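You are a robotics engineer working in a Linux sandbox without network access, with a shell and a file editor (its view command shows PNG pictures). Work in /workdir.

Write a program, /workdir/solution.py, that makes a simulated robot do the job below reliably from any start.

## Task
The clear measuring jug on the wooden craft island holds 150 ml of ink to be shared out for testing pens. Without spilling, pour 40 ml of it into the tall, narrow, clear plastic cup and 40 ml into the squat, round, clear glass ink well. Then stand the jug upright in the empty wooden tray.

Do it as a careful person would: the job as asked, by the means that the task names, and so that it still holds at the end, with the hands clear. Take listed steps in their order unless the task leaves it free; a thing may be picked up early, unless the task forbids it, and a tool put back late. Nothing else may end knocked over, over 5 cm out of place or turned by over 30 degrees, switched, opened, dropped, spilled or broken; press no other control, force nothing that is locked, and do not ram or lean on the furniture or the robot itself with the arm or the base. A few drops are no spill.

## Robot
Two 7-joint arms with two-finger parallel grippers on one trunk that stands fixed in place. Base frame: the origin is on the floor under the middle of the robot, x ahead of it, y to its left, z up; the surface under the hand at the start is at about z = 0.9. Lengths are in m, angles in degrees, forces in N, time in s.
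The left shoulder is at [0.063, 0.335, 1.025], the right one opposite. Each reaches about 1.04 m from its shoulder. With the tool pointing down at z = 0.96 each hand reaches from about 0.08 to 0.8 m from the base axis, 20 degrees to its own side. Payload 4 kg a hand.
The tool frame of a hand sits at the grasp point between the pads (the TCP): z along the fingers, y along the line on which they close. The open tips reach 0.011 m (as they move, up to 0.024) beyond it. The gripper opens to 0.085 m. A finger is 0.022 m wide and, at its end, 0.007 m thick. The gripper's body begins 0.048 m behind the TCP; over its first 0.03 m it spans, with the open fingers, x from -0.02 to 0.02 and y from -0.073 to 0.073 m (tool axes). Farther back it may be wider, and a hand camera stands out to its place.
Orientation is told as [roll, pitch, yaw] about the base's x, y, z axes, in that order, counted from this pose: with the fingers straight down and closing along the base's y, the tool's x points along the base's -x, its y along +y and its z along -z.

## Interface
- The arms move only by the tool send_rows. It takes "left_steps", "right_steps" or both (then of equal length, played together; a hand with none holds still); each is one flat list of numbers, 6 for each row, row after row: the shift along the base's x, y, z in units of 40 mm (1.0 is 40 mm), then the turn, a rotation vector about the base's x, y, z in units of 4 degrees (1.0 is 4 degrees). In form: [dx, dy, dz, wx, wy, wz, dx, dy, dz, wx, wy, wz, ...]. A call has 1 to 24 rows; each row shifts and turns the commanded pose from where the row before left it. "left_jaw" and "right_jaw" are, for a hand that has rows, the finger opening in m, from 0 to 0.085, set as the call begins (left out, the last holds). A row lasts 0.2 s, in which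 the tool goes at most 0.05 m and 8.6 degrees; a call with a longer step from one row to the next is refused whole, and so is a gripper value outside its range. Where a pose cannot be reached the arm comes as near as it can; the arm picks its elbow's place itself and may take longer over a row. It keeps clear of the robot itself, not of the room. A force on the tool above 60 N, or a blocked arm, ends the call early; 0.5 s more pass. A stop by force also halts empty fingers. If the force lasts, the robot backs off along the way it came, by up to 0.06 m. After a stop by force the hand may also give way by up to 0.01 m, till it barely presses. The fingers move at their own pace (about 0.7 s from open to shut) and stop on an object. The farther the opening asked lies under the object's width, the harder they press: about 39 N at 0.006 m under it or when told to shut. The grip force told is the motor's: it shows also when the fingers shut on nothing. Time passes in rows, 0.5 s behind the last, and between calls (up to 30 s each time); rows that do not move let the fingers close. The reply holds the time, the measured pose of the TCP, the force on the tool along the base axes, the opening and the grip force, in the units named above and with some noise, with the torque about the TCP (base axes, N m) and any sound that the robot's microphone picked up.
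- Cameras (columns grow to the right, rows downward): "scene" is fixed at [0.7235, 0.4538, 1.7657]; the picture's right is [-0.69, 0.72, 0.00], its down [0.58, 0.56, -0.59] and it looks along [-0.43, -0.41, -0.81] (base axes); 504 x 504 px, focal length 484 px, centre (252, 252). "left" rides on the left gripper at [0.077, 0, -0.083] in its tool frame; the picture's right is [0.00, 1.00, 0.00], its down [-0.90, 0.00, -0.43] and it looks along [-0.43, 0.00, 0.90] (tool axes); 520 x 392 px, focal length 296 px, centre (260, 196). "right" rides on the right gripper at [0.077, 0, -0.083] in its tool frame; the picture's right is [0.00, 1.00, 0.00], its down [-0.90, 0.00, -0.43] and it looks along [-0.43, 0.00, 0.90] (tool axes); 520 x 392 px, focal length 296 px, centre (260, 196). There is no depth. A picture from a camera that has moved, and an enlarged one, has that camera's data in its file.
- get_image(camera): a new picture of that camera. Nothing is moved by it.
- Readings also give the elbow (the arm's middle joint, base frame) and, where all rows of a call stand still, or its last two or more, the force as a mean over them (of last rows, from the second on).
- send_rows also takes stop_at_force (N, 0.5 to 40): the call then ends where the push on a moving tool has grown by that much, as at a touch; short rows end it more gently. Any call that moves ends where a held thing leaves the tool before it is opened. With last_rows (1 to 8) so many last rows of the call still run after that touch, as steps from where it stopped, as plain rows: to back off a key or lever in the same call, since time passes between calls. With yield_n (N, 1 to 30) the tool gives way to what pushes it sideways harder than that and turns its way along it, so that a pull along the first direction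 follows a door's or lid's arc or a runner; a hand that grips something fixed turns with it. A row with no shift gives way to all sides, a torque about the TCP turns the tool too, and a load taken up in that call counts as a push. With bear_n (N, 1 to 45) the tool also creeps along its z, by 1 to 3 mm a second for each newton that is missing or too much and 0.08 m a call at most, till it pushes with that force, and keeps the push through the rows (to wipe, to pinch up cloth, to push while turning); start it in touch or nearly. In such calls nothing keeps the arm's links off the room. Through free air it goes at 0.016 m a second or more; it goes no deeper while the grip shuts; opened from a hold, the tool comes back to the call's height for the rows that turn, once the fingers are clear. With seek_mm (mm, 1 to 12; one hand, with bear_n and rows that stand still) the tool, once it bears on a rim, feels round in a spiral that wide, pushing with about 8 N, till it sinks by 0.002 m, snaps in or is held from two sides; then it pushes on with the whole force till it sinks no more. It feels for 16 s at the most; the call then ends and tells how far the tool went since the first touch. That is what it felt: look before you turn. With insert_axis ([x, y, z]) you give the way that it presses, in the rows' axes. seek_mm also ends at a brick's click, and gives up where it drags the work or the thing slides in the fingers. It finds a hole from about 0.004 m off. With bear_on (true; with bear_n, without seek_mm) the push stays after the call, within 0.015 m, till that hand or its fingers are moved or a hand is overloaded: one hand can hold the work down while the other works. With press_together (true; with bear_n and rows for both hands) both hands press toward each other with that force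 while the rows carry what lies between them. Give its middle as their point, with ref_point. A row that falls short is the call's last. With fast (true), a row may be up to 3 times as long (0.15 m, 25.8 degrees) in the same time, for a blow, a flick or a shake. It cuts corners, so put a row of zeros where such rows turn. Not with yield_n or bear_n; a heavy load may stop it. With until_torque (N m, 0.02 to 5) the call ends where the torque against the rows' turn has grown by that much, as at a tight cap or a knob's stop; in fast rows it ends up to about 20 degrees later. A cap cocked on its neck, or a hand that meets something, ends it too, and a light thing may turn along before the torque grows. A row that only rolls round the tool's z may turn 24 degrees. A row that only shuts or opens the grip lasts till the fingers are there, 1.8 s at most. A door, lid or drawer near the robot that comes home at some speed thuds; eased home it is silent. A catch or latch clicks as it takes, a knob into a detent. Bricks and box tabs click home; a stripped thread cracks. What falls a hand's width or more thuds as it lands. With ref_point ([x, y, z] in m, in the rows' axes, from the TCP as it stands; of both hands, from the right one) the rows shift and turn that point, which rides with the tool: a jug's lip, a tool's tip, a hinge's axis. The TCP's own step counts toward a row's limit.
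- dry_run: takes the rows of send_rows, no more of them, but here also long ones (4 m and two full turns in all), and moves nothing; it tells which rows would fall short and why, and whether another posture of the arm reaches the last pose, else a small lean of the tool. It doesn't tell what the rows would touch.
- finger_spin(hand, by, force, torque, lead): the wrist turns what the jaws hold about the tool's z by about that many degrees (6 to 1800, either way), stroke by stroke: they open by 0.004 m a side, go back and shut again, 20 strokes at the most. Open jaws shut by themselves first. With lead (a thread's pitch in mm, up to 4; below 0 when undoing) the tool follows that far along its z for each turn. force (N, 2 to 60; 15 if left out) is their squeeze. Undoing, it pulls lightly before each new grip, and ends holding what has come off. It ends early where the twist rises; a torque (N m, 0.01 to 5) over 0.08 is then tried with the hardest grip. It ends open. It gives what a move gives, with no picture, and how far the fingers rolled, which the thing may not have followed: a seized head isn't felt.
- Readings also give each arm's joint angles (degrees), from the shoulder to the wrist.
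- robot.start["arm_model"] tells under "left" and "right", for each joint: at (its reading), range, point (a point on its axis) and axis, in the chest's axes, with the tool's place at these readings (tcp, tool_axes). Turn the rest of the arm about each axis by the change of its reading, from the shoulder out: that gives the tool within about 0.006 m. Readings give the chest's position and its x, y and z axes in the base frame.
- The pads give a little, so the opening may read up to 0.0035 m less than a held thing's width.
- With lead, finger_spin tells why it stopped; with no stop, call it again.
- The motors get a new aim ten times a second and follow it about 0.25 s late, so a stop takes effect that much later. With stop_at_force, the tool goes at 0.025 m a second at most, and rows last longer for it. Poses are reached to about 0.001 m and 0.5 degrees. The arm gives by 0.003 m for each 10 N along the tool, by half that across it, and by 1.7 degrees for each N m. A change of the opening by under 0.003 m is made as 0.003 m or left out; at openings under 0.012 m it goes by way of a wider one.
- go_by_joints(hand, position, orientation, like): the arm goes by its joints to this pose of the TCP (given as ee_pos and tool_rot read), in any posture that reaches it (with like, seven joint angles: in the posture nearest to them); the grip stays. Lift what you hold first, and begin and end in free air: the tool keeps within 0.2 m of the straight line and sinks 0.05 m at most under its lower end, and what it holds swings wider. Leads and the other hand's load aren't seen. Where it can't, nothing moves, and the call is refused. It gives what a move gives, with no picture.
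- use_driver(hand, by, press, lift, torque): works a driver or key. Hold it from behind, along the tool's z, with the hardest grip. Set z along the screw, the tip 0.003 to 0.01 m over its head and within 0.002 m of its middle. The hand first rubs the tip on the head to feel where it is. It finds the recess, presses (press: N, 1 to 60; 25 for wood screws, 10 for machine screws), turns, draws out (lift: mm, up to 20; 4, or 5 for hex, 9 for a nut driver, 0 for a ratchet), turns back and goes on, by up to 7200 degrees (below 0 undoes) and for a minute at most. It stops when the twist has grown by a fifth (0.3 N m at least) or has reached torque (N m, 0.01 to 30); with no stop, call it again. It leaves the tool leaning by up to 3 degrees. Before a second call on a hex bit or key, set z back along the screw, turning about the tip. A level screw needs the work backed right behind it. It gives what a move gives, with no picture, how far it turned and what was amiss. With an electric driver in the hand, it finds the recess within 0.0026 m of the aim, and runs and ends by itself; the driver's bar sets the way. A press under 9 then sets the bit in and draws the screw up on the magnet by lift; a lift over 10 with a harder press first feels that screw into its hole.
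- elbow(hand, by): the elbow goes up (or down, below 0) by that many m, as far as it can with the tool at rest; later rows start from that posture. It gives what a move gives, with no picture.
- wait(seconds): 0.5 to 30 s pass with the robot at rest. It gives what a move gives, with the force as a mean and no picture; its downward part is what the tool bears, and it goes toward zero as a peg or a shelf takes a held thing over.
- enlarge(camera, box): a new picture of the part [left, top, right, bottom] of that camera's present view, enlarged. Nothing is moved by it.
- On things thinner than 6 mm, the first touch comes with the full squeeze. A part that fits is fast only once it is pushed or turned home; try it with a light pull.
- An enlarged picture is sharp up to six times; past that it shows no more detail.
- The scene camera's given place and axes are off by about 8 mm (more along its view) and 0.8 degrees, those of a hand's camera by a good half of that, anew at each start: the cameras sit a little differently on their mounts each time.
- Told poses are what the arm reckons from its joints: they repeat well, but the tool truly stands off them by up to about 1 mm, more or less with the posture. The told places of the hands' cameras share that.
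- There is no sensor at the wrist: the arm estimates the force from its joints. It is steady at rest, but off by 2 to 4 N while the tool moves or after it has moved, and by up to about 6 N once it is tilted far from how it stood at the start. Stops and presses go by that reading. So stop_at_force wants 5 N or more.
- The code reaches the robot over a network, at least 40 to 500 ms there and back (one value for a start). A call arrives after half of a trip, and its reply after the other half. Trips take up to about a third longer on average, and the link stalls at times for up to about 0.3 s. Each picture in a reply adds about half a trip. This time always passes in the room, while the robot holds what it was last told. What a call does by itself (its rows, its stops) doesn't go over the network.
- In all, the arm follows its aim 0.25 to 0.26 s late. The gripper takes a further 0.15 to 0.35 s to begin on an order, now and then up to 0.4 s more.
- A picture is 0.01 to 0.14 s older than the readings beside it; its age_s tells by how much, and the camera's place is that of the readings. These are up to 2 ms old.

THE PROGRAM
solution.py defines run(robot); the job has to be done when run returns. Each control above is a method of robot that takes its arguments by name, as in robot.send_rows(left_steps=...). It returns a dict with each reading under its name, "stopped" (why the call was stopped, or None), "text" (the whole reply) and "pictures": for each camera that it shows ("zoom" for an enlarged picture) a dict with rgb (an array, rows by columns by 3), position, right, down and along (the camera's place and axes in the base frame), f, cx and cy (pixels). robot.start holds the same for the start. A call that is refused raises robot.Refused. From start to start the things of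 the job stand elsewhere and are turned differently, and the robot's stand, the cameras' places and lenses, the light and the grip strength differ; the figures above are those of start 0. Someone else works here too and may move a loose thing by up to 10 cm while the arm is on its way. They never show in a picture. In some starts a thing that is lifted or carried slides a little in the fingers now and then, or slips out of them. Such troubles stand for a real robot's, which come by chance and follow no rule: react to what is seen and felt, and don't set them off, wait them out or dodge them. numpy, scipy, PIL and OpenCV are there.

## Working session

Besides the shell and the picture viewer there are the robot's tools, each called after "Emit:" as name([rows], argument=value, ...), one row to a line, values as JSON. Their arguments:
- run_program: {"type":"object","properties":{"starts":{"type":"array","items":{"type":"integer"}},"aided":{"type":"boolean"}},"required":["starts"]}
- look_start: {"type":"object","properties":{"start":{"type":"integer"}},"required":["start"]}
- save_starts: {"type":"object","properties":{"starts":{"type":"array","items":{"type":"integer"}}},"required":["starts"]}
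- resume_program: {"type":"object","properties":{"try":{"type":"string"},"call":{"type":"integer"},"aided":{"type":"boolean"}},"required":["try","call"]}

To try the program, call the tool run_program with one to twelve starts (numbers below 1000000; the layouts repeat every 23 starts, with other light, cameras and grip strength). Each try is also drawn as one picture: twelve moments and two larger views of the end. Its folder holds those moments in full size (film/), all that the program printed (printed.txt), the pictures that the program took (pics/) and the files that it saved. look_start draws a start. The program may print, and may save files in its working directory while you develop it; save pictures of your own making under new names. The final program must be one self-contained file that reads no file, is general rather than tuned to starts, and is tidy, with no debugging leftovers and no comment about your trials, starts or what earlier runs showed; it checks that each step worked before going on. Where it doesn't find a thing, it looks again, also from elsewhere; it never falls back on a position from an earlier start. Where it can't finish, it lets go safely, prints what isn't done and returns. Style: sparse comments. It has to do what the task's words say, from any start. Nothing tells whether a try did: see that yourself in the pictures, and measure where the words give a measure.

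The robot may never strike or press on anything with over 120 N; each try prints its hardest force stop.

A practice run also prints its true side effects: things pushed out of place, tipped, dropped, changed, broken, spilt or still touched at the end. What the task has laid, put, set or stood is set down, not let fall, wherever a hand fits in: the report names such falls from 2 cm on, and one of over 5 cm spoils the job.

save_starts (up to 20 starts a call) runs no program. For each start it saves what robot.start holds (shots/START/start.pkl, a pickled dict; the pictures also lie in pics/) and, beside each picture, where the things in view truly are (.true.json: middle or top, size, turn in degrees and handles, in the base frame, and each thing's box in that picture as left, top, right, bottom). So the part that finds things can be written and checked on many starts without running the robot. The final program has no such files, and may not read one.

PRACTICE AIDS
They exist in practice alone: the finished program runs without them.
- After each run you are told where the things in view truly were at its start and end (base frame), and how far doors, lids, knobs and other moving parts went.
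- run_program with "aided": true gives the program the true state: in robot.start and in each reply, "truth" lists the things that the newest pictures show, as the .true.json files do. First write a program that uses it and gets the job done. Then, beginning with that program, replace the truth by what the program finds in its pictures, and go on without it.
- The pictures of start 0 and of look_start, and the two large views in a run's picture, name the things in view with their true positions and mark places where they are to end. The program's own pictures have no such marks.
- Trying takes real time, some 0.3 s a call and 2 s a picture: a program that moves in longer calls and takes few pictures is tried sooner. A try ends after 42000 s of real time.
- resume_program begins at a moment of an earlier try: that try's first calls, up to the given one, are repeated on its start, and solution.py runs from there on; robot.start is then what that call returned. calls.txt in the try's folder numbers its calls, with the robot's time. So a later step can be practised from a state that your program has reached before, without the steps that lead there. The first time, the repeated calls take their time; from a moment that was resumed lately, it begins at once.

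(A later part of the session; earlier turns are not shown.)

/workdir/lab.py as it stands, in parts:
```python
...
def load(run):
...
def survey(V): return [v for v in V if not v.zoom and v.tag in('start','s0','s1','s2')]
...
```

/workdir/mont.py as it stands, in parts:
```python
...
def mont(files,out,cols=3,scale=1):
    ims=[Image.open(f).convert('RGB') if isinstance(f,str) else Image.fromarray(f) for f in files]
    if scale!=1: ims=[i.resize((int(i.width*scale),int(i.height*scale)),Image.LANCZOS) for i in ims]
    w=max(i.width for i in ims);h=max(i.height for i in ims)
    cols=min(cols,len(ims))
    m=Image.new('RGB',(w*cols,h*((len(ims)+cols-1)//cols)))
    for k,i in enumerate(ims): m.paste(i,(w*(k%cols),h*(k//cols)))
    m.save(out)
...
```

```bash
cd /workdir && cat src/d_robot.py src/e_view.py src/f_fit.py src/g_things.py
```

```text
# ---------------------------------------------------------------- moving

OTHER = {"left": "right", "right": "left"}


def camera_pose(eye, target, down):
    """Tool poses that put the hand's camera at eye, aimed at target."""
    along = unit(target - eye)
    right = unit(np.cross(down, along))
    R = np.stack([right, np.cross(along, right), along], -1) @ CAMERA_AXES.T
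    return eye - R @ CAMERA_AT, R


class Body:
    """The robot, with the bookkeeping that its calls need."""

    def __init__(self, robot):
        self.robot = robot
        self.state = robot.start
        self.arms = {hand: Arm(robot.start, hand) for hand in OTHER}
        self.aim = {hand: self.pose(hand) for hand in OTHER}
        self.random = np.random.default_rng(0)

    def pose(self, hand):
        turn = Rotation.from_euler("xyz", self.state[hand + "_tool_rot"], degrees=True)
        return np.array(self.state[hand + "_ee_pos"]), turn.as_matrix() @ TOOL_ZERO

    def joints(self, hand):
        return rad(self.state[hand + "_joint angles"])

    def balls(self, hand):
        return self.arms[hand].balls(self.joints(hand))

    def rows(self, hand, poses, **options):
        """One row for each pose; gives the reason if the motion was stopped."""
        steps, (p0, R0) = [], self.aim[hand]
        for p, R in poses:
            steps.append(np.r_[(p - p0) / 0.04, turn_of(R @ R0.T) / rad(4)])
            p0, R0 = p, R
        for k in range(0, len(steps), 24):
            self.state = self.robot.send_rows(**{hand + "_steps": np.ravel(steps[k:k + 24]).tolist()}, **options)
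            if self.state["stopped"] or "out of reach" in self.state["text"]:
                self.aim[hand] = self.pose(hand)
                return self.state["stopped"] or "out of reach"
        self.aim[hand] = (p0, R0)
        return None

    def line(self, hand, p, R=None, step=0.02, **options):
        p0, R0 = self.aim[hand]
        turn = np.zeros(3) if R is None else turn_of(R @ R0.T)
        count = int(1.5 * max(np.linalg.norm(p - p0) / step, np.linalg.norm(turn) / rad(7))) + 1
        return self.rows(hand, [(p0 + (p - p0) * t, Rotation.from_rotvec(turn * t).as_matrix() @ R0)
                                for t in eased(count)], **options)

    def jaw(self, hand, opening):
        self.rows(hand, [self.aim[hand]], **{hand + "_jaw": opening})
        return self.state[hand + "_grip_width"]

    def gap(self, hand, q, posts):
        balls = self.arms[hand].balls(q)
        return np.minimum(room_gap(balls, posts),
                          ball_gap(balls, ARM_RADII, self.balls(OTHER[hand]), ARM_RADII) - 0.02)

    def route(self, hand, goal, posts):
        """Postures that lead to goal, straight or by one stop, clear of everything; None if there are none."""
        arm, now = self.arms[hand], self.joints(hand)
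        need = min(0.03, self.gap(hand, np.array([now, goal]), posts).min() - 0.003)

        def clear(a, b):
            count = int(np.abs(b - a).max() / 0.1) + 2
            return self.gap(hand, np.linspace(a, b, count), posts).min(0) > need

        if clear(now, goal):
            return [goal]
        share = self.random.uniform(0.1, 0.9, (90, 1))
        stops = now + (goal - now) * share + self.random.normal(size=(90, 7)) * [.4, .3, .3, .3, .4, .4, 0] - [0, .2, 0, 0, 0, 0, 0]
        stops = np.clip(stops, arm.low + 0.15, arm.high - 0.15)
        stops = stops[clear(np.tile(now, (90, 1)), stops) & clear(stops, np.tile(goal, (90, 1)))]
        if not len(stops):
            return None
        return [stops[np.argmin(np.abs(stops - now).max(1) + np.abs(stops - goal).max(1))], goal]

    def swing(self, hand, goal, posts):
        """Go to a posture by the joints; tells whether the arm got there."""
        for q in self.route(hand, goal, posts) or []:
            p, R, _, _ = self.arms[hand].forward(q)
            angles = Rotation.from_matrix(R @ TOOL_ZERO).as_euler("xyz", degrees=True)
            try:
                self.state = self.robot.go_by_joints(hand=hand, position=p.tolist(), orientation=angles.tolist(),
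                                                     like=np.degrees(q).tolist())
            except self.robot.Refused:
                return False
            self.aim[hand] = self.pose(hand) if self.state["stopped"] else (p, R)
            if self.state["stopped"]:
                return False
        return np.linalg.norm(self.pose(hand)[0] - self.arms[hand].forward(goal)[0]) < 0.005



    def aim_camera(self, hand, target, bearings, heights, ranges, posts, avoid=None):
        """Put the hand's camera where it looks at target; earlier choices in each list are preferred."""
        choices = bearings, heights, ranges, rad([0, 50, -50])
        ranks = np.array(np.meshgrid(*[range(len(c)) for c in choices])).reshape(4, -1)
        bearing, height, distance, roll = (np.asarray(c)[r][:, None] for c, r in zip(choices, ranks))
        level = heading(bearing[:, 0])
        eye = target + distance * (level * np.cos(height) + UP * np.sin(height))
        down = (UP * np.cos(height) - level * np.sin(height)) * np.cos(roll) + np.cross(UP, level) * np.sin(roll)
        arm = self.arms[hand]
        which, q = arm.postures(*camera_pose(eye, target, down), also=self.joints(hand))
        good = (self.gap(hand, q, posts) > 0.02) & (arm.slack(q) > rad(4))
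        which, q = which[good], q[good]
        cost = [0.15, 0.6, 0.3, 0.3] @ ranks[:, which] + 0.3 * np.abs(q - self.joints(hand)).max(1)
        tries = 0
        for k in np.argsort(cost):
            if avoid is not None and ball_gap(arm.balls(q[k]), ARM_RADII, *avoid) < 0.03:
                continue
            if self.swing(hand, q[k], posts):
                return True
            tries += 1
            if tries == 8:
                break
        return False


# ---------------------------------------------------------------- cameras

class View:
    """One picture from a hand's camera; mount is that camera's error, shared by all its pictures."""

    def __init__(self, picture, mount):
        self.rgb, self.mount = picture["rgb"], mount
        self.f, self.centre = picture["f"], np.array([picture["cx"], picture["cy"]]) - 0.5
        self.told_eye = np.array(picture["position"])
        self.told_axes = Rotation.from_matrix(np.c_[picture["right"], picture["down"], picture["along"]]).as_matrix()
        self.log = np.log(self.rgb.astype(np.float32) + 12)

    @property
    def eye(self):
        return self.told_eye + self.told_axes @ self.mount[:3]

    @property
    def axes(self):
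        return self.told_axes @ cv2.Rodrigues(self.mount[3:])[0]

    def project(self, points):
        d = (points - self.eye) @ self.axes
        return self.centre + self.f * d[..., :2] / np.maximum(d[..., 2:], 0.01)

    def back(self, pixels, z):
        ray = np.concatenate([(pixels - self.centre) / self.f, np.ones_like(pixels[..., :1])], -1) @ self.axes.T
        return self.eye + ray * (z - self.eye[2]) / ray[..., 2:]

    def scale(self, point):
        """Pixels to the metre at a point."""
        return self.f / max((point - self.eye) @ self.axes[:, 2], 0.01)

    def shows(self, pixels, margin=2):
        """Whether the pixels are in the picture and clear of the open fingers."""
        x, y = np.moveaxis((pixels - self.centre) / self.f, -1, 0)
        inside = (pixels > margin) & (pixels < np.array(self.rgb.shape[1::-1]) - 1 - margin)
        return inside.all(-1) & ((y < 0.13) | (np.abs(x) < 0.27))


def sample(image, pixels):
    pixels = np.asarray(pixels, np.float32)
    flat = pixels.reshape(-1, pixels.shape[-2], 2)
    values = cv2.remap(image, flat, None, cv2.INTER_LINEAR, borderMode=cv2.BORDER_REPLICATE)
    return values.reshape(pixels.shape[:-1] + image.shape[2:])


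def blur(image, sigma):
    return cv2.GaussianBlur(image, (0, 0), sigma)


def grid(xs, ys, z=TABLE):
    return np.stack(np.broadcast_arrays(xs[:, None], ys[None, :], z), -1)


def grain_matches(a, b, search):
    """Cells of one flattened picture of the table and the cells of another that show the same grain."""
    (image_a, seen_a), (image_b, seen_b) = a, b
    half, pairs = 15, []
    reach = half + search
    for i, j in np.argwhere((seen_a & seen_b)[::16, ::16]) * 16:
        if min(i, j, image_a.shape[0] - 1 - i, image_a.shape[1] - 1 - j) < reach:
            continue
        score = cv2.matchTemplate(image_b[i - reach:i + reach + 1, j - reach:j + reach + 1],
                                  image_a[i - half:i + half + 1, j - half:j + half + 1], cv2.TM_CCOEFF_NORMED)
        _, best, _, (x, y) = cv2.minMaxLoc(score)
        if best < 0.75 or not (0 < x < 2 * search and 0 < y < 2 * search):
            continue
        c = score[y - 1:y + 2, x - 1:x + 2]
        mixed = (c[2, 2] + c[0, 0] - c[2, 0] - c[0, 2]) / 4
        curve = np.array([[c[2, 1] + c[0, 1] - 2 * best, mixed], [mixed, c[1, 2] + c[1, 0] - 2 * best]])
        if np.linalg.eigvalsh(curve)[1] < -0.01:
            nudge = -np.linalg.solve(curve, [c[2, 1] - c[0, 1], c[1, 2] - c[1, 0]]) / 2
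            pairs.append([[i, j], np.array([i + y, j + x]) - search + np.clip(nudge, -1, 1)])
    return np.array(pairs, float)


def calibrate(views, mounts):
    """Correct the mounts until all views agree on the table's grain; gives the disagreement left."""
    cell, corner = 0.0015, np.array([0.2, -0.55])
    table = grid(corner[0] + cell * np.arange(440), corner[1] + cell * np.arange(760))
    spread = np.tile([0.004, 0.004, 0.008, 0.008, 0.008, 0.008], len(mounts))

    def flatten(view):
        pixels, grey = view.project(table), view.log.mean(2)
        flat = sample(grey, pixels)
        seen = view.shows(pixels) & (flat > np.log(55)) & (unit(view.eye - table)[..., 2] > 0.4)
        return blur(flat, 0.9) - blur(flat, 4), ndimage.minimum_filter(seen, 33)

    def misfit(x):
        for mount, values in zip(mounts, (x * spread).reshape(-1, 6)):
            mount[:] = values
        gaps = [(a.back(in_a, TABLE) - b.back(in_b, TABLE))[:, :2].ravel() for a, b, in_a, in_b in matches]
        return np.concatenate(gaps + [x * 0.0005]) / 0.0005

    for search in (16, 5, 3):
        flats, matches = [flatten(view) for view in views], []
        for i, a in enumerate(views):
            for j, b in enumerate(views[:i]):
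                pairs = grain_matches(flats[i], flats[j], search)
                if len(pairs) > 3:
                    points = np.dstack([corner + cell * pairs, np.full(pairs.shape[:2], TABLE)])
                    matches.append((a, b, a.project(points[:, 0]), b.project(points[:, 1])))
        if sum(len(match[2]) for match in matches) < 60:
            return np.inf
        fit = least_squares(misfit, np.concatenate(mounts) / spread, loss="soft_l1" if search > 5 else "cauchy")
        left = np.median(np.abs(misfit(fit.x))) * 0.0005
    return left


# ---------------------------------------------------------------- fitting shapes to pictures
# A cue turns colour profiles (place on the outline, outward step, log RGB) into evidence of at most 1.

TINT = np.float32([-0.78, 1.0, -0.25])  # cancels the grain; clear things come out higher than wood


def inkiness(log):
    red, green, blue = np.moveaxis(log, -1, 0)
    return np.clip(blue - green - 1.5 * np.maximum(green - red, 0), -0.35, 0.45)


def slope(profiles, order=1):
    along = ndimage.uniform_filter1d(profiles, 3, axis=0)
    return ndimage.gaussian_filter1d(along, 2, axis=1, order=order) * 5 ** order


def soft(x, scale):
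    return x / (np.abs(x) + scale)


def tint_cue(profiles):
    tint, shade = -slope(profiles @ TINT), -slope(profiles[..., 0])
    return soft(tint, 0.025) * np.exp(-(tint / 0.17) ** 2 - ((shade + 0.12) / 0.3) ** 2)


def ink_cue(profiles):
    return soft(-slope(inkiness(profiles)), 0.4)


def edge_cue(profiles):
    return soft(np.abs(slope(profiles.mean(-1))), 0.15)


def line_cue(profiles):
    return soft(np.abs(slope(profiles.mean(-1), 2)), 0.15)


def trace(view, corners, lines):
    """Places along a shape's lines, or along its outline if it has none: (from, to, share, outward)."""
    pixels = view.project(corners)
    if lines is None:
        hull = cv2.convexHull(pixels.astype(np.float32), returnPoints=False)[:, 0]
        lines = np.c_[hull, np.roll(hull, -1)]
    span = pixels[lines[:, 1]] - pixels[lines[:, 0]]
    length = np.linalg.norm(span, axis=1) + 1e-9
    ends = np.cumsum(length)
    at = np.linspace(0, ends[-1], int(np.clip(ends[-1] / 2, 8, 200)), endpoint=False)
    k = np.searchsorted(ends, at, side="right")
    share = (1 - (ends[k] - at) / length[k])[:, None]
    return lines[k, 0], lines[k, 1], share, span[k, ::-1] * [1, -1] / length[k, None]


def evidence(view, part, values, spread, fineness):
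    """A cue's strength across a part's outline, and how far each value shifts that outline."""
    shape, lines, cue = part
    corners = shape(values)
    a, b, share, outward = trace(view, corners, lines)

    def places(corners):
        pixels = view.project(corners)
        return pixels[a] * (1 - share) + pixels[b] * share

    here = places(corners)
    step = max(0.5, fineness * view.scale(corners.mean(0)) / 2)
    shifts = np.stack([((places(shape(values + 0.05 * nudge)) - here) * outward).sum(1) / (0.05 * step)
                       for nudge in np.diag(spread)], 1)
    reach = int(min(3 * np.linalg.norm(shifts, axis=1).max(), 70)) + 8
    pixels = here[:, None] + outward[:, None] * step * np.arange(-reach, reach + 1)[:, None]
    strength = cue(sample(view.log, pixels)) * view.shows(pixels)
    seen = view.shows(here) & ((corners[a] - view.eye) @ view.axes[:, 2] > 0.03)
    return strength[seen], shifts[seen], seen.mean()


def fit(parts, views, guess, spread, finenesses=(0.002, 0.001, 0.0005), prior=0.0):
    """The values near guess at which the parts (shape, lines, cue) match the views best, and the match."""
    random = np.random.default_rng(0)
    guess, spread = np.asarray(guess, float), np.asarray(spread, float)
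    values, width, match = guess, spread, 0.0
    for fineness in finenesses:
        found = [evidence(view, part, values, width, fineness) for view in views for part in parts]
        found = [item for item in found if item[2] > 0.3]
        if not found:
            return guess, 0.0
        middle, cover = np.zeros(len(guess)), np.eye(len(guess))
        for _ in range(9):
            tries = np.vstack([middle, random.multivariate_normal(middle, cover, 60 * len(guess))])
            scores = 0
            for strength, shifts, seen in found:
                at = np.clip(tries @ shifts.T + strength.shape[1] // 2, 0, strength.shape[1] - 1.001)
                rows, low = np.arange(len(strength)), at.astype(int)
                scores = scores + seen * (strength[rows, low] * (low + 1 - at) + strength[rows, low + 1] * (at - low)).mean(1)
            scores = scores / (sum(item[2] for item in found) + 0.3 * len(parts))
            best = tries[np.argsort(prior * (((values + tries * width - guess) / spread) ** 2).sum(1) - scores)[:6 * len(guess)]]
            cover = 0.3 * cover + 0.7 * (best - middle).T @ (best - middle) / len(best)
            middle, match = best.mean(0), scores.max()
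        values, width = values + middle * width, width * 0.35
    return values, match


# ---------------------------------------------------------------- the things

CIRCLE = heading(np.arange(48) * np.pi / 24)
SQUARE = np.array([[1, 1, 0], [-1, 1, 0], [-1, -1, 0], [1, -1, 0]], float)
REGION = grid(np.arange(0.18, 0.8, 0.004), np.arange(-0.52, 0.52, 0.004))


def placed(points, values):
    return points @ spin(UP, values[2]).T + [values[0], values[1], TABLE]


def loop(count):
    return np.c_[np.arange(count), np.roll(np.arange(count), -1)]


def seen_from_all(views, images, heights):
    """The mean of the images over each upright line of REGION."""
    total, count = 0, 1.0
    for view, image in zip(views, images):
        for height in heights:
            pixels = view.project(REGION + height * UP)
            shown = view.shows(pixels)
            total, count = total + sample(image, pixels) * shown, count + shown
    return (total / count).astype(np.float32)


def peaks(score, allowed, count):
    top = (score == ndimage.maximum_filter(score, 7)) & allowed & (score > 0)
    return REGION[top][np.argsort(-score[top])[:count]]


def clear_look(view):
    """High where a pixel is wood seen through something clear."""
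    log = blur(view.log, 1.2)
    size = max(2, int(0.009 * view.f / (view.eye[2] - TABLE)))
    small = ndimage.median_filter(log[::size, ::size], (15, 15, 1))
    change = log - cv2.resize(small, None, fx=size, fy=size)[:log.shape[0], :log.shape[1]]
    likely = (np.abs(change[..., 0] + 0.15) < 0.35) & (change @ TINT < 0.16) & (log[..., 0] > log[..., 2] + 0.1)
    return np.where(likely, np.clip(change @ TINT / 0.04, -0.5, 1), -0.2).astype(np.float32)
```

```bash
cd /workdir && cat things_tmp.py dev.py exp_common.py exp4.py exp5.py lab.py tags.py mont.py vol.py tplan.py
```

```text
class Vessel:
    set_back, lip_gap, hover = 0.004, 0.009, CARRY_HEIGHT
    def __init__(s,p,yaw=0): s.place=np.r_[p[:2],TABLE]; s.yaw=yaw
    def posts(s): return [(*s.place[:2],s.radius,TABLE+s.height)]
    def visit(s,arm,yaw,posts):
        states=pouring(s,yaw[:,None],np.r_[READY_TILT,rad([62,72,s.last_tilt]),READY_TILT])
        others=[p for p in posts if p not in s.posts()]
        return states,(0.035-jug_gap(states,others).min(1))/0.025
class Cup(Vessel): height,radius,last_tilt=.085,.029,76
class Well(Vessel): height,radius,last_tilt=.045,.03,80
class Tray:
    hover=.055
    def __init__(s,p,yaw): s.place=np.r_[p[:2],TABLE]; s.yaw=yaw
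    def posts(s):
        return [(*(s.place+spin(UP,s.yaw)@[x,y,0])[:2],.04,TABLE+.035) for x in np.linspace(-.1,.1,5) for y in np.linspace(-.07,.07,4)]
    def visit(s,arm,yaw,posts):
        axes=spin(UP,s.yaw); home=(arm.points[1]-s.place)*[1,1,0]
        want=axes.T@unit(home)*max(np.linalg.norm(home)-.58,0)
        handle=.09*heading(yaw-s.yaw); room=np.array([.12,.09,1])-.012
        foot=np.clip(want-.25*handle,-room-np.minimum(-.053,handle-.015),room-np.maximum(.053,handle+.015))
        states=standing(s.place+foot@axes.T+.011*UP,yaw)[:,None]
        return states,(0.035-jug_gap(states,[p for p in posts if p not in s.posts()]).min(1))/0.025
import pickle as _pk, time as _time
class Logged:
    def __init__(s,robot):
        s._r=robot; s.start=robot.start; s.Refused=robot.Refused; s.log=[('start',{},robot.start)]; s.tag=''; s.t0=_time.time()
    def __getattr__(s,n):
        f=getattr(s._r,n)
        def g(**k):
            t=_time.time(); r=f(**k); r['_real']=_time.time()-t; s.log.append((n+':'+str(s.tag),k,r)); return r
        return g
    def save(s): _pk.dump(s.log,open('log.pkl','wb'))
import os
def proj(p,X):
    d=np.asarray(X)-p['position']; z=d@p['along']
    return np.stack([p['cx']+p['f']*(d@p['right'])/z,p['cy']+p['f']*(d@p['down'])/z],-1)
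def zoomat(r,h,pic,X,half):
    u=proj(pic,X); w=pic['f']*half/((X-pic['position'])@pic['along']); hh=w*392/520
    return r.enlarge(camera=h,box=[int(x) for x in(max(0,u[0]-w),max(0,u[1]-hh),min(520,u[0]+w),min(392,u[1]+hh))])
def side_view(b,hand,X,azs,els,ds,posts,avoid=None):
    az,el,d,ro=[g.ravel() for g in np.meshgrid(azs,els,ds,rad([0,50,-50]))]
    eye=X+d[:,None]*(heading(az)*np.cos(el)[:,None]+UP*np.sin(el)[:,None])
    down=UP*np.cos(ro)[:,None]+heading(az+np.pi/2)*np.sin(ro)[:,None]
    arm=b.arms[hand]; w,q=arm.postures(*camera_pose(eye,X,down),also=b.joints(hand))
    ok=(b.gap(hand,q,posts)>.02)&(arm.slack(q)>rad(4)); w,q=w[ok],q[ok]
    if avoid is not None: ok=ball_gap(arm.balls(q),ARM_RADII,*avoid)>.03; w,q=w[ok],q[ok]
    for k in np.argsort(np.abs(q-b.joints(hand)).max(1)*.3+np.abs(el[w]-els[0])*5+d[w]*3+np.abs(ro[w])*.7+np.abs(np.cos(az[w]-azs[0]+np.pi/2))*2)[:6]:
        if b.swing(hand,q[k],posts): return az[w[k]]
    raise Failed('view')
def things(truth,T):
    for t in truth: T[t['name']]=t
    return [C(T[k]['centre'],rad(T[k]['yaw'])) for C,k in((Cup,'pen cup'),(Well,'ink well'),(Tray,'finished work tray'))]
def ride(b,hand,leg,hover):
    n=14
    while True:
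        st=carry(b.arms[hand],leg.hold[None],leg.start[None],leg.end[None],hover,leg.style[None],n)[0]
        p,R=leg.hold.tool(np.vstack([leg.start,st]))
        if np.linalg.norm(np.diff(p,axis=0),axis=1).max()<.042 and np.linalg.norm(turn_of(R[1:]@transpose(R[:-1])),axis=1).max()<rad(8.2): break
        n+=2
    return b.rows(hand,list(zip(p[1:],R[1:])))
def sweep(arm,leg):
    return np.concatenate([arm.balls(leg.postures),jug_points(leg.path,JUG_BALLS)],1).reshape(-1,3),np.tile(np.r_[ARM_RADII,JUG_RADII],len(leg.path))
def lipnow(b,H,hand='left'):
    p,R=b.pose(hand); A=R@H.R.T
    return (p+A@(LIP-H.p)).round(4),np.degrees(np.arccos(A[2,2])).round(2)
class Rig:
    def __init__(s,robot,order):
        s.r=r=Logged(robot); s.b=b=Body(r); s.T={}; s.n=int(os.getcwd().split('start')[-1]); s.order=order
        s.look(robot.start['truth']); s.arm=b.arms['left']; s.held=None
    def look(s,truth):
        s.all=things(truth,s.T); s.posts=sum([t.posts() for t in s.all],[])+[(.47,-.45,.12,1.07)]
        j=s.T['measuring jug']; s.yaw=rad(j['yaw']); s.J=np.array(j['centre'])-.0135*heading(s.yaw); s.J[2]=TABLE
    def go(s,k,**opt):
        r,b=s.r,s.b; goals=[s.all[i] for i in s.order[k:]]; v=goals[0]; v.__dict__.update(opt)
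        jp=[(*s.J[:2],.075,1.045),(*(s.J+.09*heading(s.yaw))[:2],.015,1.04)] if s.held is None else []
        leg=(plan_grasp(s.arm,s.J,s.yaw,goals,s.posts) if s.held is None else plan(s.arm,b.joints('left')[None],s.H[None],s.held[None],goals,s.posts))[0]
        s.H=H=leg.hold; s.y=leg.end[3]; s.v=v
        if s.held is None:
            p,R=H.tool(leg.start); pre,_=s.arm.solve(leg.q[None],(p+.07*UP)[None],R[None],6)
            assert b.swing('left',pre[0],s.posts+jp)
        s.X=v.place+UP*v.height*.7
        az=side_view(b,'right',s.X,s.y+rad([90,70,110,130,-70,-90,-110,-130]),rad([18,26,34]),[.25,.33],s.posts+jp+([(*s.held[:2],.16,1.15)] if s.held is not None else []),sweep(s.arm,leg))
        r.tag='empty%d'%k; s.pic=r.get_image(camera='right')['pictures']['right']; old=[t.place for t in s.all]+[s.J]
        s.look(s.zoom('empty%d'%k,.07)['truth']+r.get_image(camera='scene')['truth'])
        if max(np.linalg.norm(a-c) for a,c in list(zip(old,[t.place for t in s.all]+[s.J]))[:4 if s.held is None else 3])>.004: print('moved'); return s.go(k,**opt)
        if s.held is None:
            b.line('left',p,R); print('grip',b.jaw('left',0.0),b.state['left_grip_force']); r.tag='shut'; r.get_image(camera='left')
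        st=ride(b,'left',leg,v.hover); s.look(r.get_image(camera='right')['truth']); s.held=leg.path[15]
        if np.linalg.norm(s.all[s.order[k]].place-v.place)>.004: print('moved late'); return s.go(k,**opt)
        b.line('left',*H.tool(leg.end),step=.025); s.held=leg.end
        print('ready',st,b.state['time_s'],'yaw',round(np.degrees(s.y)),'rel',round(np.degrees(s.y-v.yaw))%90,'view',round(np.degrees(wrap(az-s.y))),'real',round(_time.time()-r.t0))
    def zoom(s,tag,half=.07):
        s.r.tag=tag; return zoomat(s.r,'right',s.pic,s.X,half)
    def tilt(s,angles):
        s.r.tag='tilt'; s.b.rows('left',[s.H.tool(pouring(s.v,s.y,rad(a))) for a in angles])
def ramp(a,b,n): return list(a+(b-a)*eased(n))
def run(robot):
    n=int(os.getcwd().split('start')[-1]); k=n//23
    lin=lambda a,b,m:list(np.linspace(a,b,m+1)[1:])
    V={0:(0,{},[ramp(50,71.5,10)],10),
       1:(0,{},[ramp(50,74,10)+[74]*2+ramp(74,50,7)],0),
       2:(0,{},[ramp(50,63,6)+lin(63,71.5,20)+ramp(71.5,50,7)],0),
       3:(0,dict(lip_gap=.002,set_back=.004),[ramp(50,71.5,10)],10),
       4:(0,dict(lip_gap=.004,set_back=.010),[ramp(50,63,6)+lin(63,72.5,10)+ramp(72.5,50,7)],0),
       5:(1,{},[ramp(50,71.5,10)],10),
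       6:(1,dict(set_back=.012),[ramp(50,63,6)+lin(63,71.5,20)+ramp(71.5,50,7)],0),
       7:(0,dict(lip_gap=.004,set_back=-.002),[ramp(50,63,6)+lin(63,72.5,10)+ramp(72.5,50,7)],0)}[k]
    g=Rig(robot,[V[0]]); r=g.r
    try:
        g.go(0,**V[1]); print(g.zoom('ready',.1)['truth'][0])
        for seq in V[2]: g.tilt(seq)
        if V[3]:
            print(lipnow(g.b,g.H),g.v.place)
            for i in range(V[3]): t=g.zoom('flow%d'%i)['truth']
            print(t[0]); r.get_image(camera='left')
            g.tilt(ramp(71.5,50,7))
        for i in range(3): g.zoom('after%d'%i)
        print(g.b.state['time_s'])
        r.wait(seconds=1); g.zoom('calm'); r.get_image(camera='left'); r.get_image(camera='right')
        print('real',round(_time.time()-r.t0))
    finally: r.save()
def run(robot):
    r=Logged(robot); b=Body(r); T={}
    high=[(.55,y,.27,1.06) for y in(-.45,-.15,.15,.45)]
    def snap(h,tag,zoom):
        r.tag=tag; rep=r.get_image(camera=h); pic=rep['pictures'][h]
        for t in rep['truth']: T[t['name']]=t
        if zoom:
            for k,half in(('pen cup',.075),('ink well',.07),('measuring jug',.16)):
                X=np.array(T[k]['centre']); u=proj(pic,X)
                if 20<u[0]<500 and 20<u[1]<372: r.tag=tag+k; zoomat(r,h,pic,X,half)
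    try:
        for t in robot.start['truth']: T[t['name']]=t
        for k,(az,el,d,ty) in enumerate(((45,62,.36,.12),(100,48,.5,.08),(170,58,.46,.12))):
            for h,s in(('right',-1),('left',1)):
                ok=b.aim_camera(h,np.array([.45,s*ty,TABLE]),s*rad(az+np.array([0,10,-10,20,-20])),rad(el+np.array([0,6])),[d,d-.05],high)
                if not ok: print('no view',k,h)
                snap(h,'s%d'%k,True)
        t1=b.state['time_s']
        cup,well,tray=things([],T); posts=cup.posts()+well.posts()+tray.posts()
        j=T['measuring jug']; yaw=rad(j['yaw']); J=np.array(j['centre'])-.0135*heading(yaw); J[2]=TABLE
        leg=plan_grasp(b.arms['left'],J,yaw,[cup],posts)[0]; p,R=leg.hold.tool(leg.start)
        pre,_=b.arms['left'].solve(leg.q[None],(p+.07*UP)[None],R[None],6)
        print(b.swing('left',pre[0],posts+[(*J[:2],.075,1.045)]),t1,b.state['time_s'],round(_time.time()-r.t0))
        snap('left','pre',False); r.enlarge(camera='left',box=[130,60,430,286]); snap('right','last',True)
    finally: r.save()
import glob,pickle,time,os,sys
for f in sorted(glob.glob('/workdir/src/*.py')): exec(compile(open(f).read(),f,'exec'))
from mont import mont
np.set_printoptions(linewidth=200,suppress=True,precision=3)
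def load(run):
    L=pickle.load(open(run+'/log.pkl','rb')); M={h:np.zeros(6) for h in OTHER}; V=[]; T={}; st=L[0][2]
    for tag,k,r in L:
        if 'left_ee_pos' in r: st=r
        for t in r.get('truth',[]): T[t['name']]=t
        for c,p in r.get('pictures',{}).items():
            h=k['camera'] if c=='zoom' else c
            if h=='scene': continue
            v=View(p,M[h]); v.tag=tag.split(':')[-1]; v.hand=h; v.zoom=c=='zoom'; v.truth=dict(T); v.state=st; V.append(v)
    if os.path.exists(run+'/mount.pkl'):
        for h,m in pickle.load(open(run+'/mount.pkl','rb')).items(): M[h][:]=m
    return V,M
def survey(V): return [v for v in V if not v.zoom and v.tag in('start','s0','s1','s2')]
def jugtruth(T):
    j=T['measuring jug']; yaw=rad(j['yaw']); J=np.array(j['centre'])-.0135*heading(yaw); J[2]=TABLE; return J,yaw
RUNS=sorted(glob.glob('runs/011_*'))
def draw(v,P,lines=None,im=None,col=(255,0,0),k=2,dots=False):
    if im is None: im=cv2.resize(v.rgb,None,fx=k,fy=k,interpolation=cv2.INTER_CUBIC)
    a,b,s,_=trace(v,P,lines); u=v.project(P); u=u[a]*(1-s)+u[b]*s
    for p in (v.project(P) if dots else u[::2]): cv2.circle(im,tuple(np.clip(((p+.5)*k-.5)*16,-1e6,1e6).astype(int).tolist()),16,col,-1,cv2.LINE_AA,4)
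    return im
def plane(v,origin,ax,ay,w,h,res=.00025):
    g=origin+np.arange(0,w,res)[None,:,None]*ax+np.arange(0,h,res)[:,None,None]*ay
    return sample(v.rgb,v.project(g))
import pickle,sys
from mont import mont
def log(run): return pickle.load(open(run+'/log.pkl','rb'))
def pics(run):
    return [(e[0],k,p) for e in log(run) for k,p in e[-1]['pictures'].items()]
if __name__=='__main__':
    L=pics(sys.argv[1])
    if len(sys.argv)==2: print(' '.join(f"{i}:{t.split(':')[-1]}/{k[0]}" for i,(t,k,p) in enumerate(L)))
    else: mont([L[int(i)][2]['rgb'] for i in sys.argv[3:]],'tmp/m.png',int(sys.argv[2]))
import sys
from PIL import Image
def mont(files,out,cols=3,scale=1):
    ims=[Image.open(f).convert('RGB') if isinstance(f,str) else Image.fromarray(f) for f in files]
    if scale!=1: ims=[i.resize((int(i.width*scale),int(i.height*scale)),Image.LANCZOS) for i in ims]
    w=max(i.width for i in ims);h=max(i.height for i in ims)
    cols=min(cols,len(ims))
    m=Image.new('RGB',(w*cols,h*((len(ims)+cols-1)//cols)))
    for k,i in enumerate(ims): m.paste(i,(w*(k%cols),h*(k//cols)))
    m.save(out)
if __name__=='__main__':
    mont(sys.argv[4:],sys.argv[1],int(sys.argv[2]),float(sys.argv[3]))
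import numpy as np
def wedge(th,r0=47.5,r1=57.5,z0=3,lip=(-71,141)):
    th=np.radians(th); z=np.linspace(z0,143,400); r=r0+(r1-r0)*(z-z0)/140
    x=lip[0]+(lip[1]-z)/np.tan(th); c=np.clip(-x/r,-1,1); a=np.arccos(c)
    return np.trapezoid(r*r*(a-np.sin(a)*c),z)/1000
if __name__=='__main__':
    for t in range(54,78,2): print(t,wedge(t).round(1),wedge(t,lip=(-57.5,145)).round(1))
import json,pickle,time
for f in('src/a_geom','src/b_arm','src/c_plan','things_tmp'): exec(open(f'{f}.py').read())
def layout(s):
    T={}
    for c in ['scene','left','right']:
        for t in json.load(open(f'shots/{s}/pics/000_{c}.true.json'))['things']: T.setdefault(t['name'],t)
    return T,pickle.load(open(f'shots/{s}/start.pkl','rb'))
if __name__=='__main__':
  for s in range(23):
    T,st=layout(s); t0=time.time()
    cup,well,tray=[C(T[k]['centre'],rad(T[k]['yaw'])) for C,k in((Cup,'pen cup'),(Well,'ink well'),(Tray,'finished work tray'))]
    yaw=rad(T['measuring jug']['yaw']); J=np.array(T['measuring jug']['centre'])-.0135*heading(yaw); J[2]=TABLE
    posts=cup.posts()+well.posts()+tray.posts(); out=[]
    for h in('left','right'):
        L=plan_grasp(Arm(st,h),J,yaw,[cup,well,tray],posts)
        out.append((L[0].reach,round(L[0].cost,1),sum(l.reach==L[0].reach for l in L),round(np.degrees(L[0].end[3]-yaw))) if L else None)
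    print(s,round(np.degrees(yaw)),out,round(time.time()-t0,1))
```

```bash
cd /workdir && cat tmp/c4.py; echo ------; cat tmp/c7.py; ls runs; ls runs/011_start23 runs/011_start23/pics; cat runs/011_start23/printed.txt
```

```text
exec(open('lab.py').read())
CUP=np.vstack([SQUARE*.02,SQUARE*.02+.085*UP]); WELL=np.vstack([CIRCLE*.026,CIRCLE*.03+.045*UP])
ims=[]
for run in RUNS:
    V,M=load(run); S=survey(V); t=time.time(); I=[clear_look(v) for v in S]; T=V[-1].truth; out=[]
    for k,P,h in(('pen cup',CUP,.085),('ink well',WELL,.045)):
        sc=seen_from_all(S,I,h*np.array([.15,.5,.85])); sc=blur(sc,2.2)-blur(sc,9)
        if len(ims)<12: ims.append(np.dstack([np.clip(sc*400+80,0,255).astype(np.uint8)]*3))
        c=np.array(T[k]['centre']); C=peaks(sc,True,5); res=[]
        for p in C:
            part=[(lambda x:placed(P,x),None,tint_cue)]
            res.append(max((fit(part,S,[p[0],p[1],y],[.005,.005,.4],(.003,.0015)) for y in((0,.8) if h>.05 else(0,))),key=lambda r:r[1]))
        out.append(' '.join('%.2f%s'%(m,'*' if np.linalg.norm(x[:2]-c[:2])<.01 else 'o' if min(np.linalg.norm(x[:2]-T[n]['centre'][:2]) for n in('pen cup','ink well'))<.02 else '') for x,m in res))
        x,m=max(res,key=lambda r:r[1]); Z=[v for v in V if v.zoom and v.tag=='s2'+k]
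        x2,m2=fit(part,S+Z,x,[.002,.002,.1],(.001,.0006))
        out.append('%s %s %.0f'%(((x[:2]-c[:2])*1000).round(1),((x2[:2]-c[:2])*1000).round(1),(np.degrees(x2[2])-T[k]['yaw']+45)%90-45))
    print(run[-2:],' | '.join(out),round(time.time()-t,1))
mont(ims,'tmp/m.png',4,1.5)
------
exec(open('lab.py').read())
AROUND=wrap(np.arange(72)*np.pi/36)
def rim(r,L,w,dip,z):
    t=np.abs(wrap(AROUND-np.pi)); b=np.exp(-(t/w)**2)
    return heading(AROUND)*(r+L*b)[:,None]+UP*(z-dip*b)[:,None]
def oval(x,z,ang,a,b):
    return np.array([x,0,z])+CIRCLE[::3,:1]*a*np.array([np.cos(ang),0,np.sin(ang)])+CIRCLE[::3,1:2]*[0,b,0]
def bar(x0,x1,a,b,z0): return np.vstack([oval(x0,z0+.005,0,a,b),oval(x1,.118,0,a,b),oval(x0,z0,0,a*.5,b*.5)])
def top(z,a,b,x1): return np.vstack([oval(.058,z,np.pi/2,a,b),oval(x1-.017,z,np.pi/2,a,b),oval(x1-.005,z-.005,np.pi/4,a,b),oval(x1,z-.017,0,a,b)])
R=[];ims=[]
for run in RUNS:
    V,M=load(run); J,yaw=jugtruth(V[-1].truth)
    Z=[v for v in V if (v.zoom and (v.tag=='pre' or v.tag[0]=='s' and 'jug' in v.tag))]
    g=[J[0],J[1],yaw,.0585,.0135,.25,.004,.145]
    x,m=fit([(lambda x:placed(rim(*x[3:]),x),loop(72),line_cue)],Z,g,[.002,.002,.02,.001,.001,.04,.002,.002],(.001,.0006,.0004))
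    y,m2=fit([(lambda y:placed(bar(*y[3:8]),y),None,line_cue),(lambda y:placed(top(y[8],y[5],y[6],y[4]),y),None,line_cue)],Z,[*x[:3],.093,.095,.0045,.011,.032,.135],[.0002,.0002,.02,.001,.001,.001,.001,.003,.002],(.001,.0006,.0004))
    w,m3=fit([(lambda w:placed(np.vstack([CIRCLE*w[3]+w[4]*UP,CIRCLE*w[5]+w[6]*UP]),w),None,ink_cue)],Z,[*x[:3],.047,.003,.049,.023],[.001,.001,.0001,.001,.002,.001,.002],(.001,.0006,.0004))
    R.append(np.r_[x[3:]*1000,y[3:]*1000,w[3:]*1000]); print(run[-2:],(x[:2]-J[:2])*1000,np.degrees([x[2]-yaw,y[2]-yaw]).round(1),(w[:2]-x[:2])*1000,(w[3:]*1000).round(1),np.round([m,m2,m3],2))
    if len(ims)<4:
        v=Z[[1,-1][len(ims)%2]] ; im=draw(v,placed(rim(*x[3:]),x),loop(72),k=1)
        draw(v,placed(bar(*y[3:8]),y),im=im,k=1); draw(v,placed(top(y[8],y[5],y[6],y[4]),y),im=im,k=1,col=(0,255,0)); ims.append(im)
print(np.median(R,0),np.std(R,0),sep='\n'); mont(ims,'tmp/m.png',4)
003_start0
004_start0
005_start0
006_start0
007_start0
007_start14
007_start8
008_start0
008_start11
008_start12
008_start17
008_start20
008_start4
008_start7
008_start8
009_start0
009_start11
009_start12
009_start17
009_start20
009_start4
009_start7
009_start8
010_start100
010_start123
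010_start146
010_start169
010_start31
010_start54
010_start77
010_start8
011_start23
011_start24
011_start25
011_start26
011_start27
011_start28
011_start29
011_start32
011_start33
011_start34
011_start36
011_start41
runs/011_start23:
calls.txt
film
film.png
log.pkl
mount.pkl
pics
printed.txt
solution.py

runs/011_start23/pics:
000_left.json
000_left.png
000_right.json
000_right.png
000_scene.json
000_scene.png
003_right.json
003_right.png
004_zoom.json
004_zoom.png
005_zoom.json
005_zoom.png
008_left.json
008_left.png
009_zoom.json
009_zoom.png
010_zoom.json
010_zoom.png
011_zoom.json
011_zoom.png
013_right.json
013_right.png
014_zoom.json
014_zoom.png
015_zoom.json
015_zoom.png
016_zoom.json
016_zoom.png
019_left.json
019_left.png
020_zoom.json
020_zoom.png
021_zoom.json
021_zoom.png
022_zoom.json
022_zoom.png
025_right.json
025_right.png
026_zoom.json
026_zoom.png
027_zoom.json
027_zoom.png
030_left.json
030_left.png
031_zoom.json
031_zoom.png
032_zoom.json
032_zoom.png
033_zoom.json
033_zoom.png
036_left.json
036_left.png
037_zoom.json
037_zoom.png
038_right.json
038_right.png
039_zoom.json
039_zoom.png
040_zoom.json
040_zoom.png
True 53.6 65.8 108
```

```bash
cd /workdir && cat > tmp/d1.py <<'EOF'
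exec(open('lab.py').read())
V,M=load('runs/011_start24'); S=survey(V)
mont([v.rgb for v in S]+[V[-7].rgb][:1],'tmp/m.png',3)
print([(v.tag,v.hand) for v in V])
EOF
python3 tmp/d1.py
```

```text
[('start', 'right'), ('start', 'left'), ('s0', 'right'), ('s0pen cup', 'right'), ('s0ink well', 'right'), ('s0', 'left'), ('s0pen cup', 'left'), ('s0ink well', 'left'), ('s1', 'right'), ('s1pen cup', 'right'), ('s1ink well', 'right'), ('s1measuring jug', 'right'), ('s1', 'left'), ('s1pen cup', 'left'), ('s1ink well', 'left'), ('s1measuring jug', 'left'), ('s2', 'right'), ('s2pen cup', 'right'), ('s2ink well', 'right'), ('s2measuring jug', 'right'), ('s2', 'left'), ('s2pen cup', 'left'), ('s2ink well', 'left'), ('s2measuring jug', 'left'), ('pre', 'left'), ('pre', 'left'), ('last', 'right'), ('lastpen cup', 'right'), ('lastink well', 'right'), ('lastmeasuring jug', 'right')]
```

View /workdir/tmp/m.png

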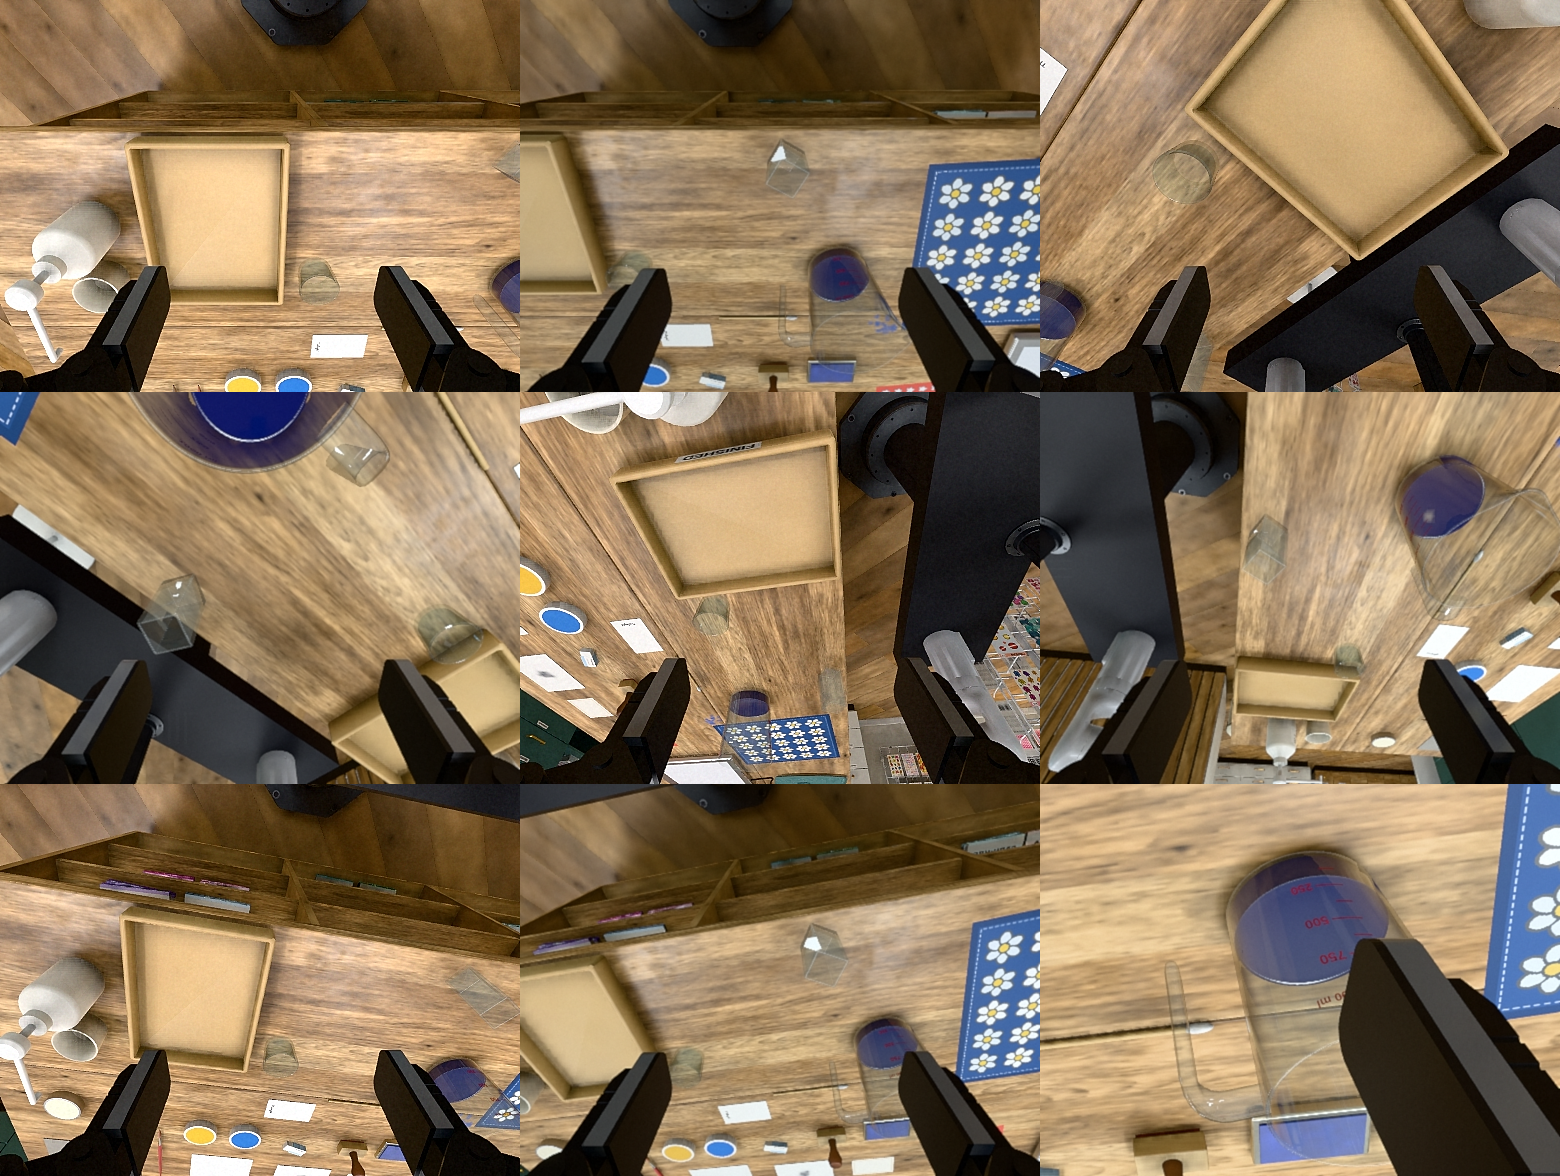

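```bash
cd /workdir && python3 tags.py runs/010_start77; python3 tags.py runs/010_start123; cat > tmp/d2.py <<'EOF'
exec(open('lab.py').read())
ims=[]
for r in ('77','123','31'):
    V,M=load('runs/010_start'+r)
    L=[v for v in V if v.hand=='left' and v.tag in('shut','calm')]; ims+=[v.rgb for v in L]+[V[-1].rgb]
mont(ims,'tmp/m.png',3)
EOF
python3 tmp/d2.py
```

```text
0:start/s 1:start/r 2:start/l 3:empty0/r 4:empty0/z 5:empty0/s 6:shut/l 7:shut/r 8:ready/z 9:flow0/z 10:flow1/z 11:flow2/z 12:flow3/z 13:flow4/z 14:flow5/z 15:flow6/z 16:flow7/z 17:flow8/z 18:flow9/z 19:flow9/l 20:after0/z 21:after1/z 22:after2/z 23:calm/z 24:calm/l 25:calm/r
0:start/s 1:start/r 2:start/l 3:empty0/r 4:empty0/z 5:empty0/s 6:shut/l 7:shut/r 8:ready/z 9:flow0/z 10:flow1/z 11:flow2/z 12:flow3/z 13:flow4/z 14:flow5/z 15:flow6/z 16:flow7/z 17:flow8/z 18:flow9/z 19:flow9/l 20:after0/z 21:after1/z 22:after2/z 23:calm/z 24:calm/l 25:calm/r
```

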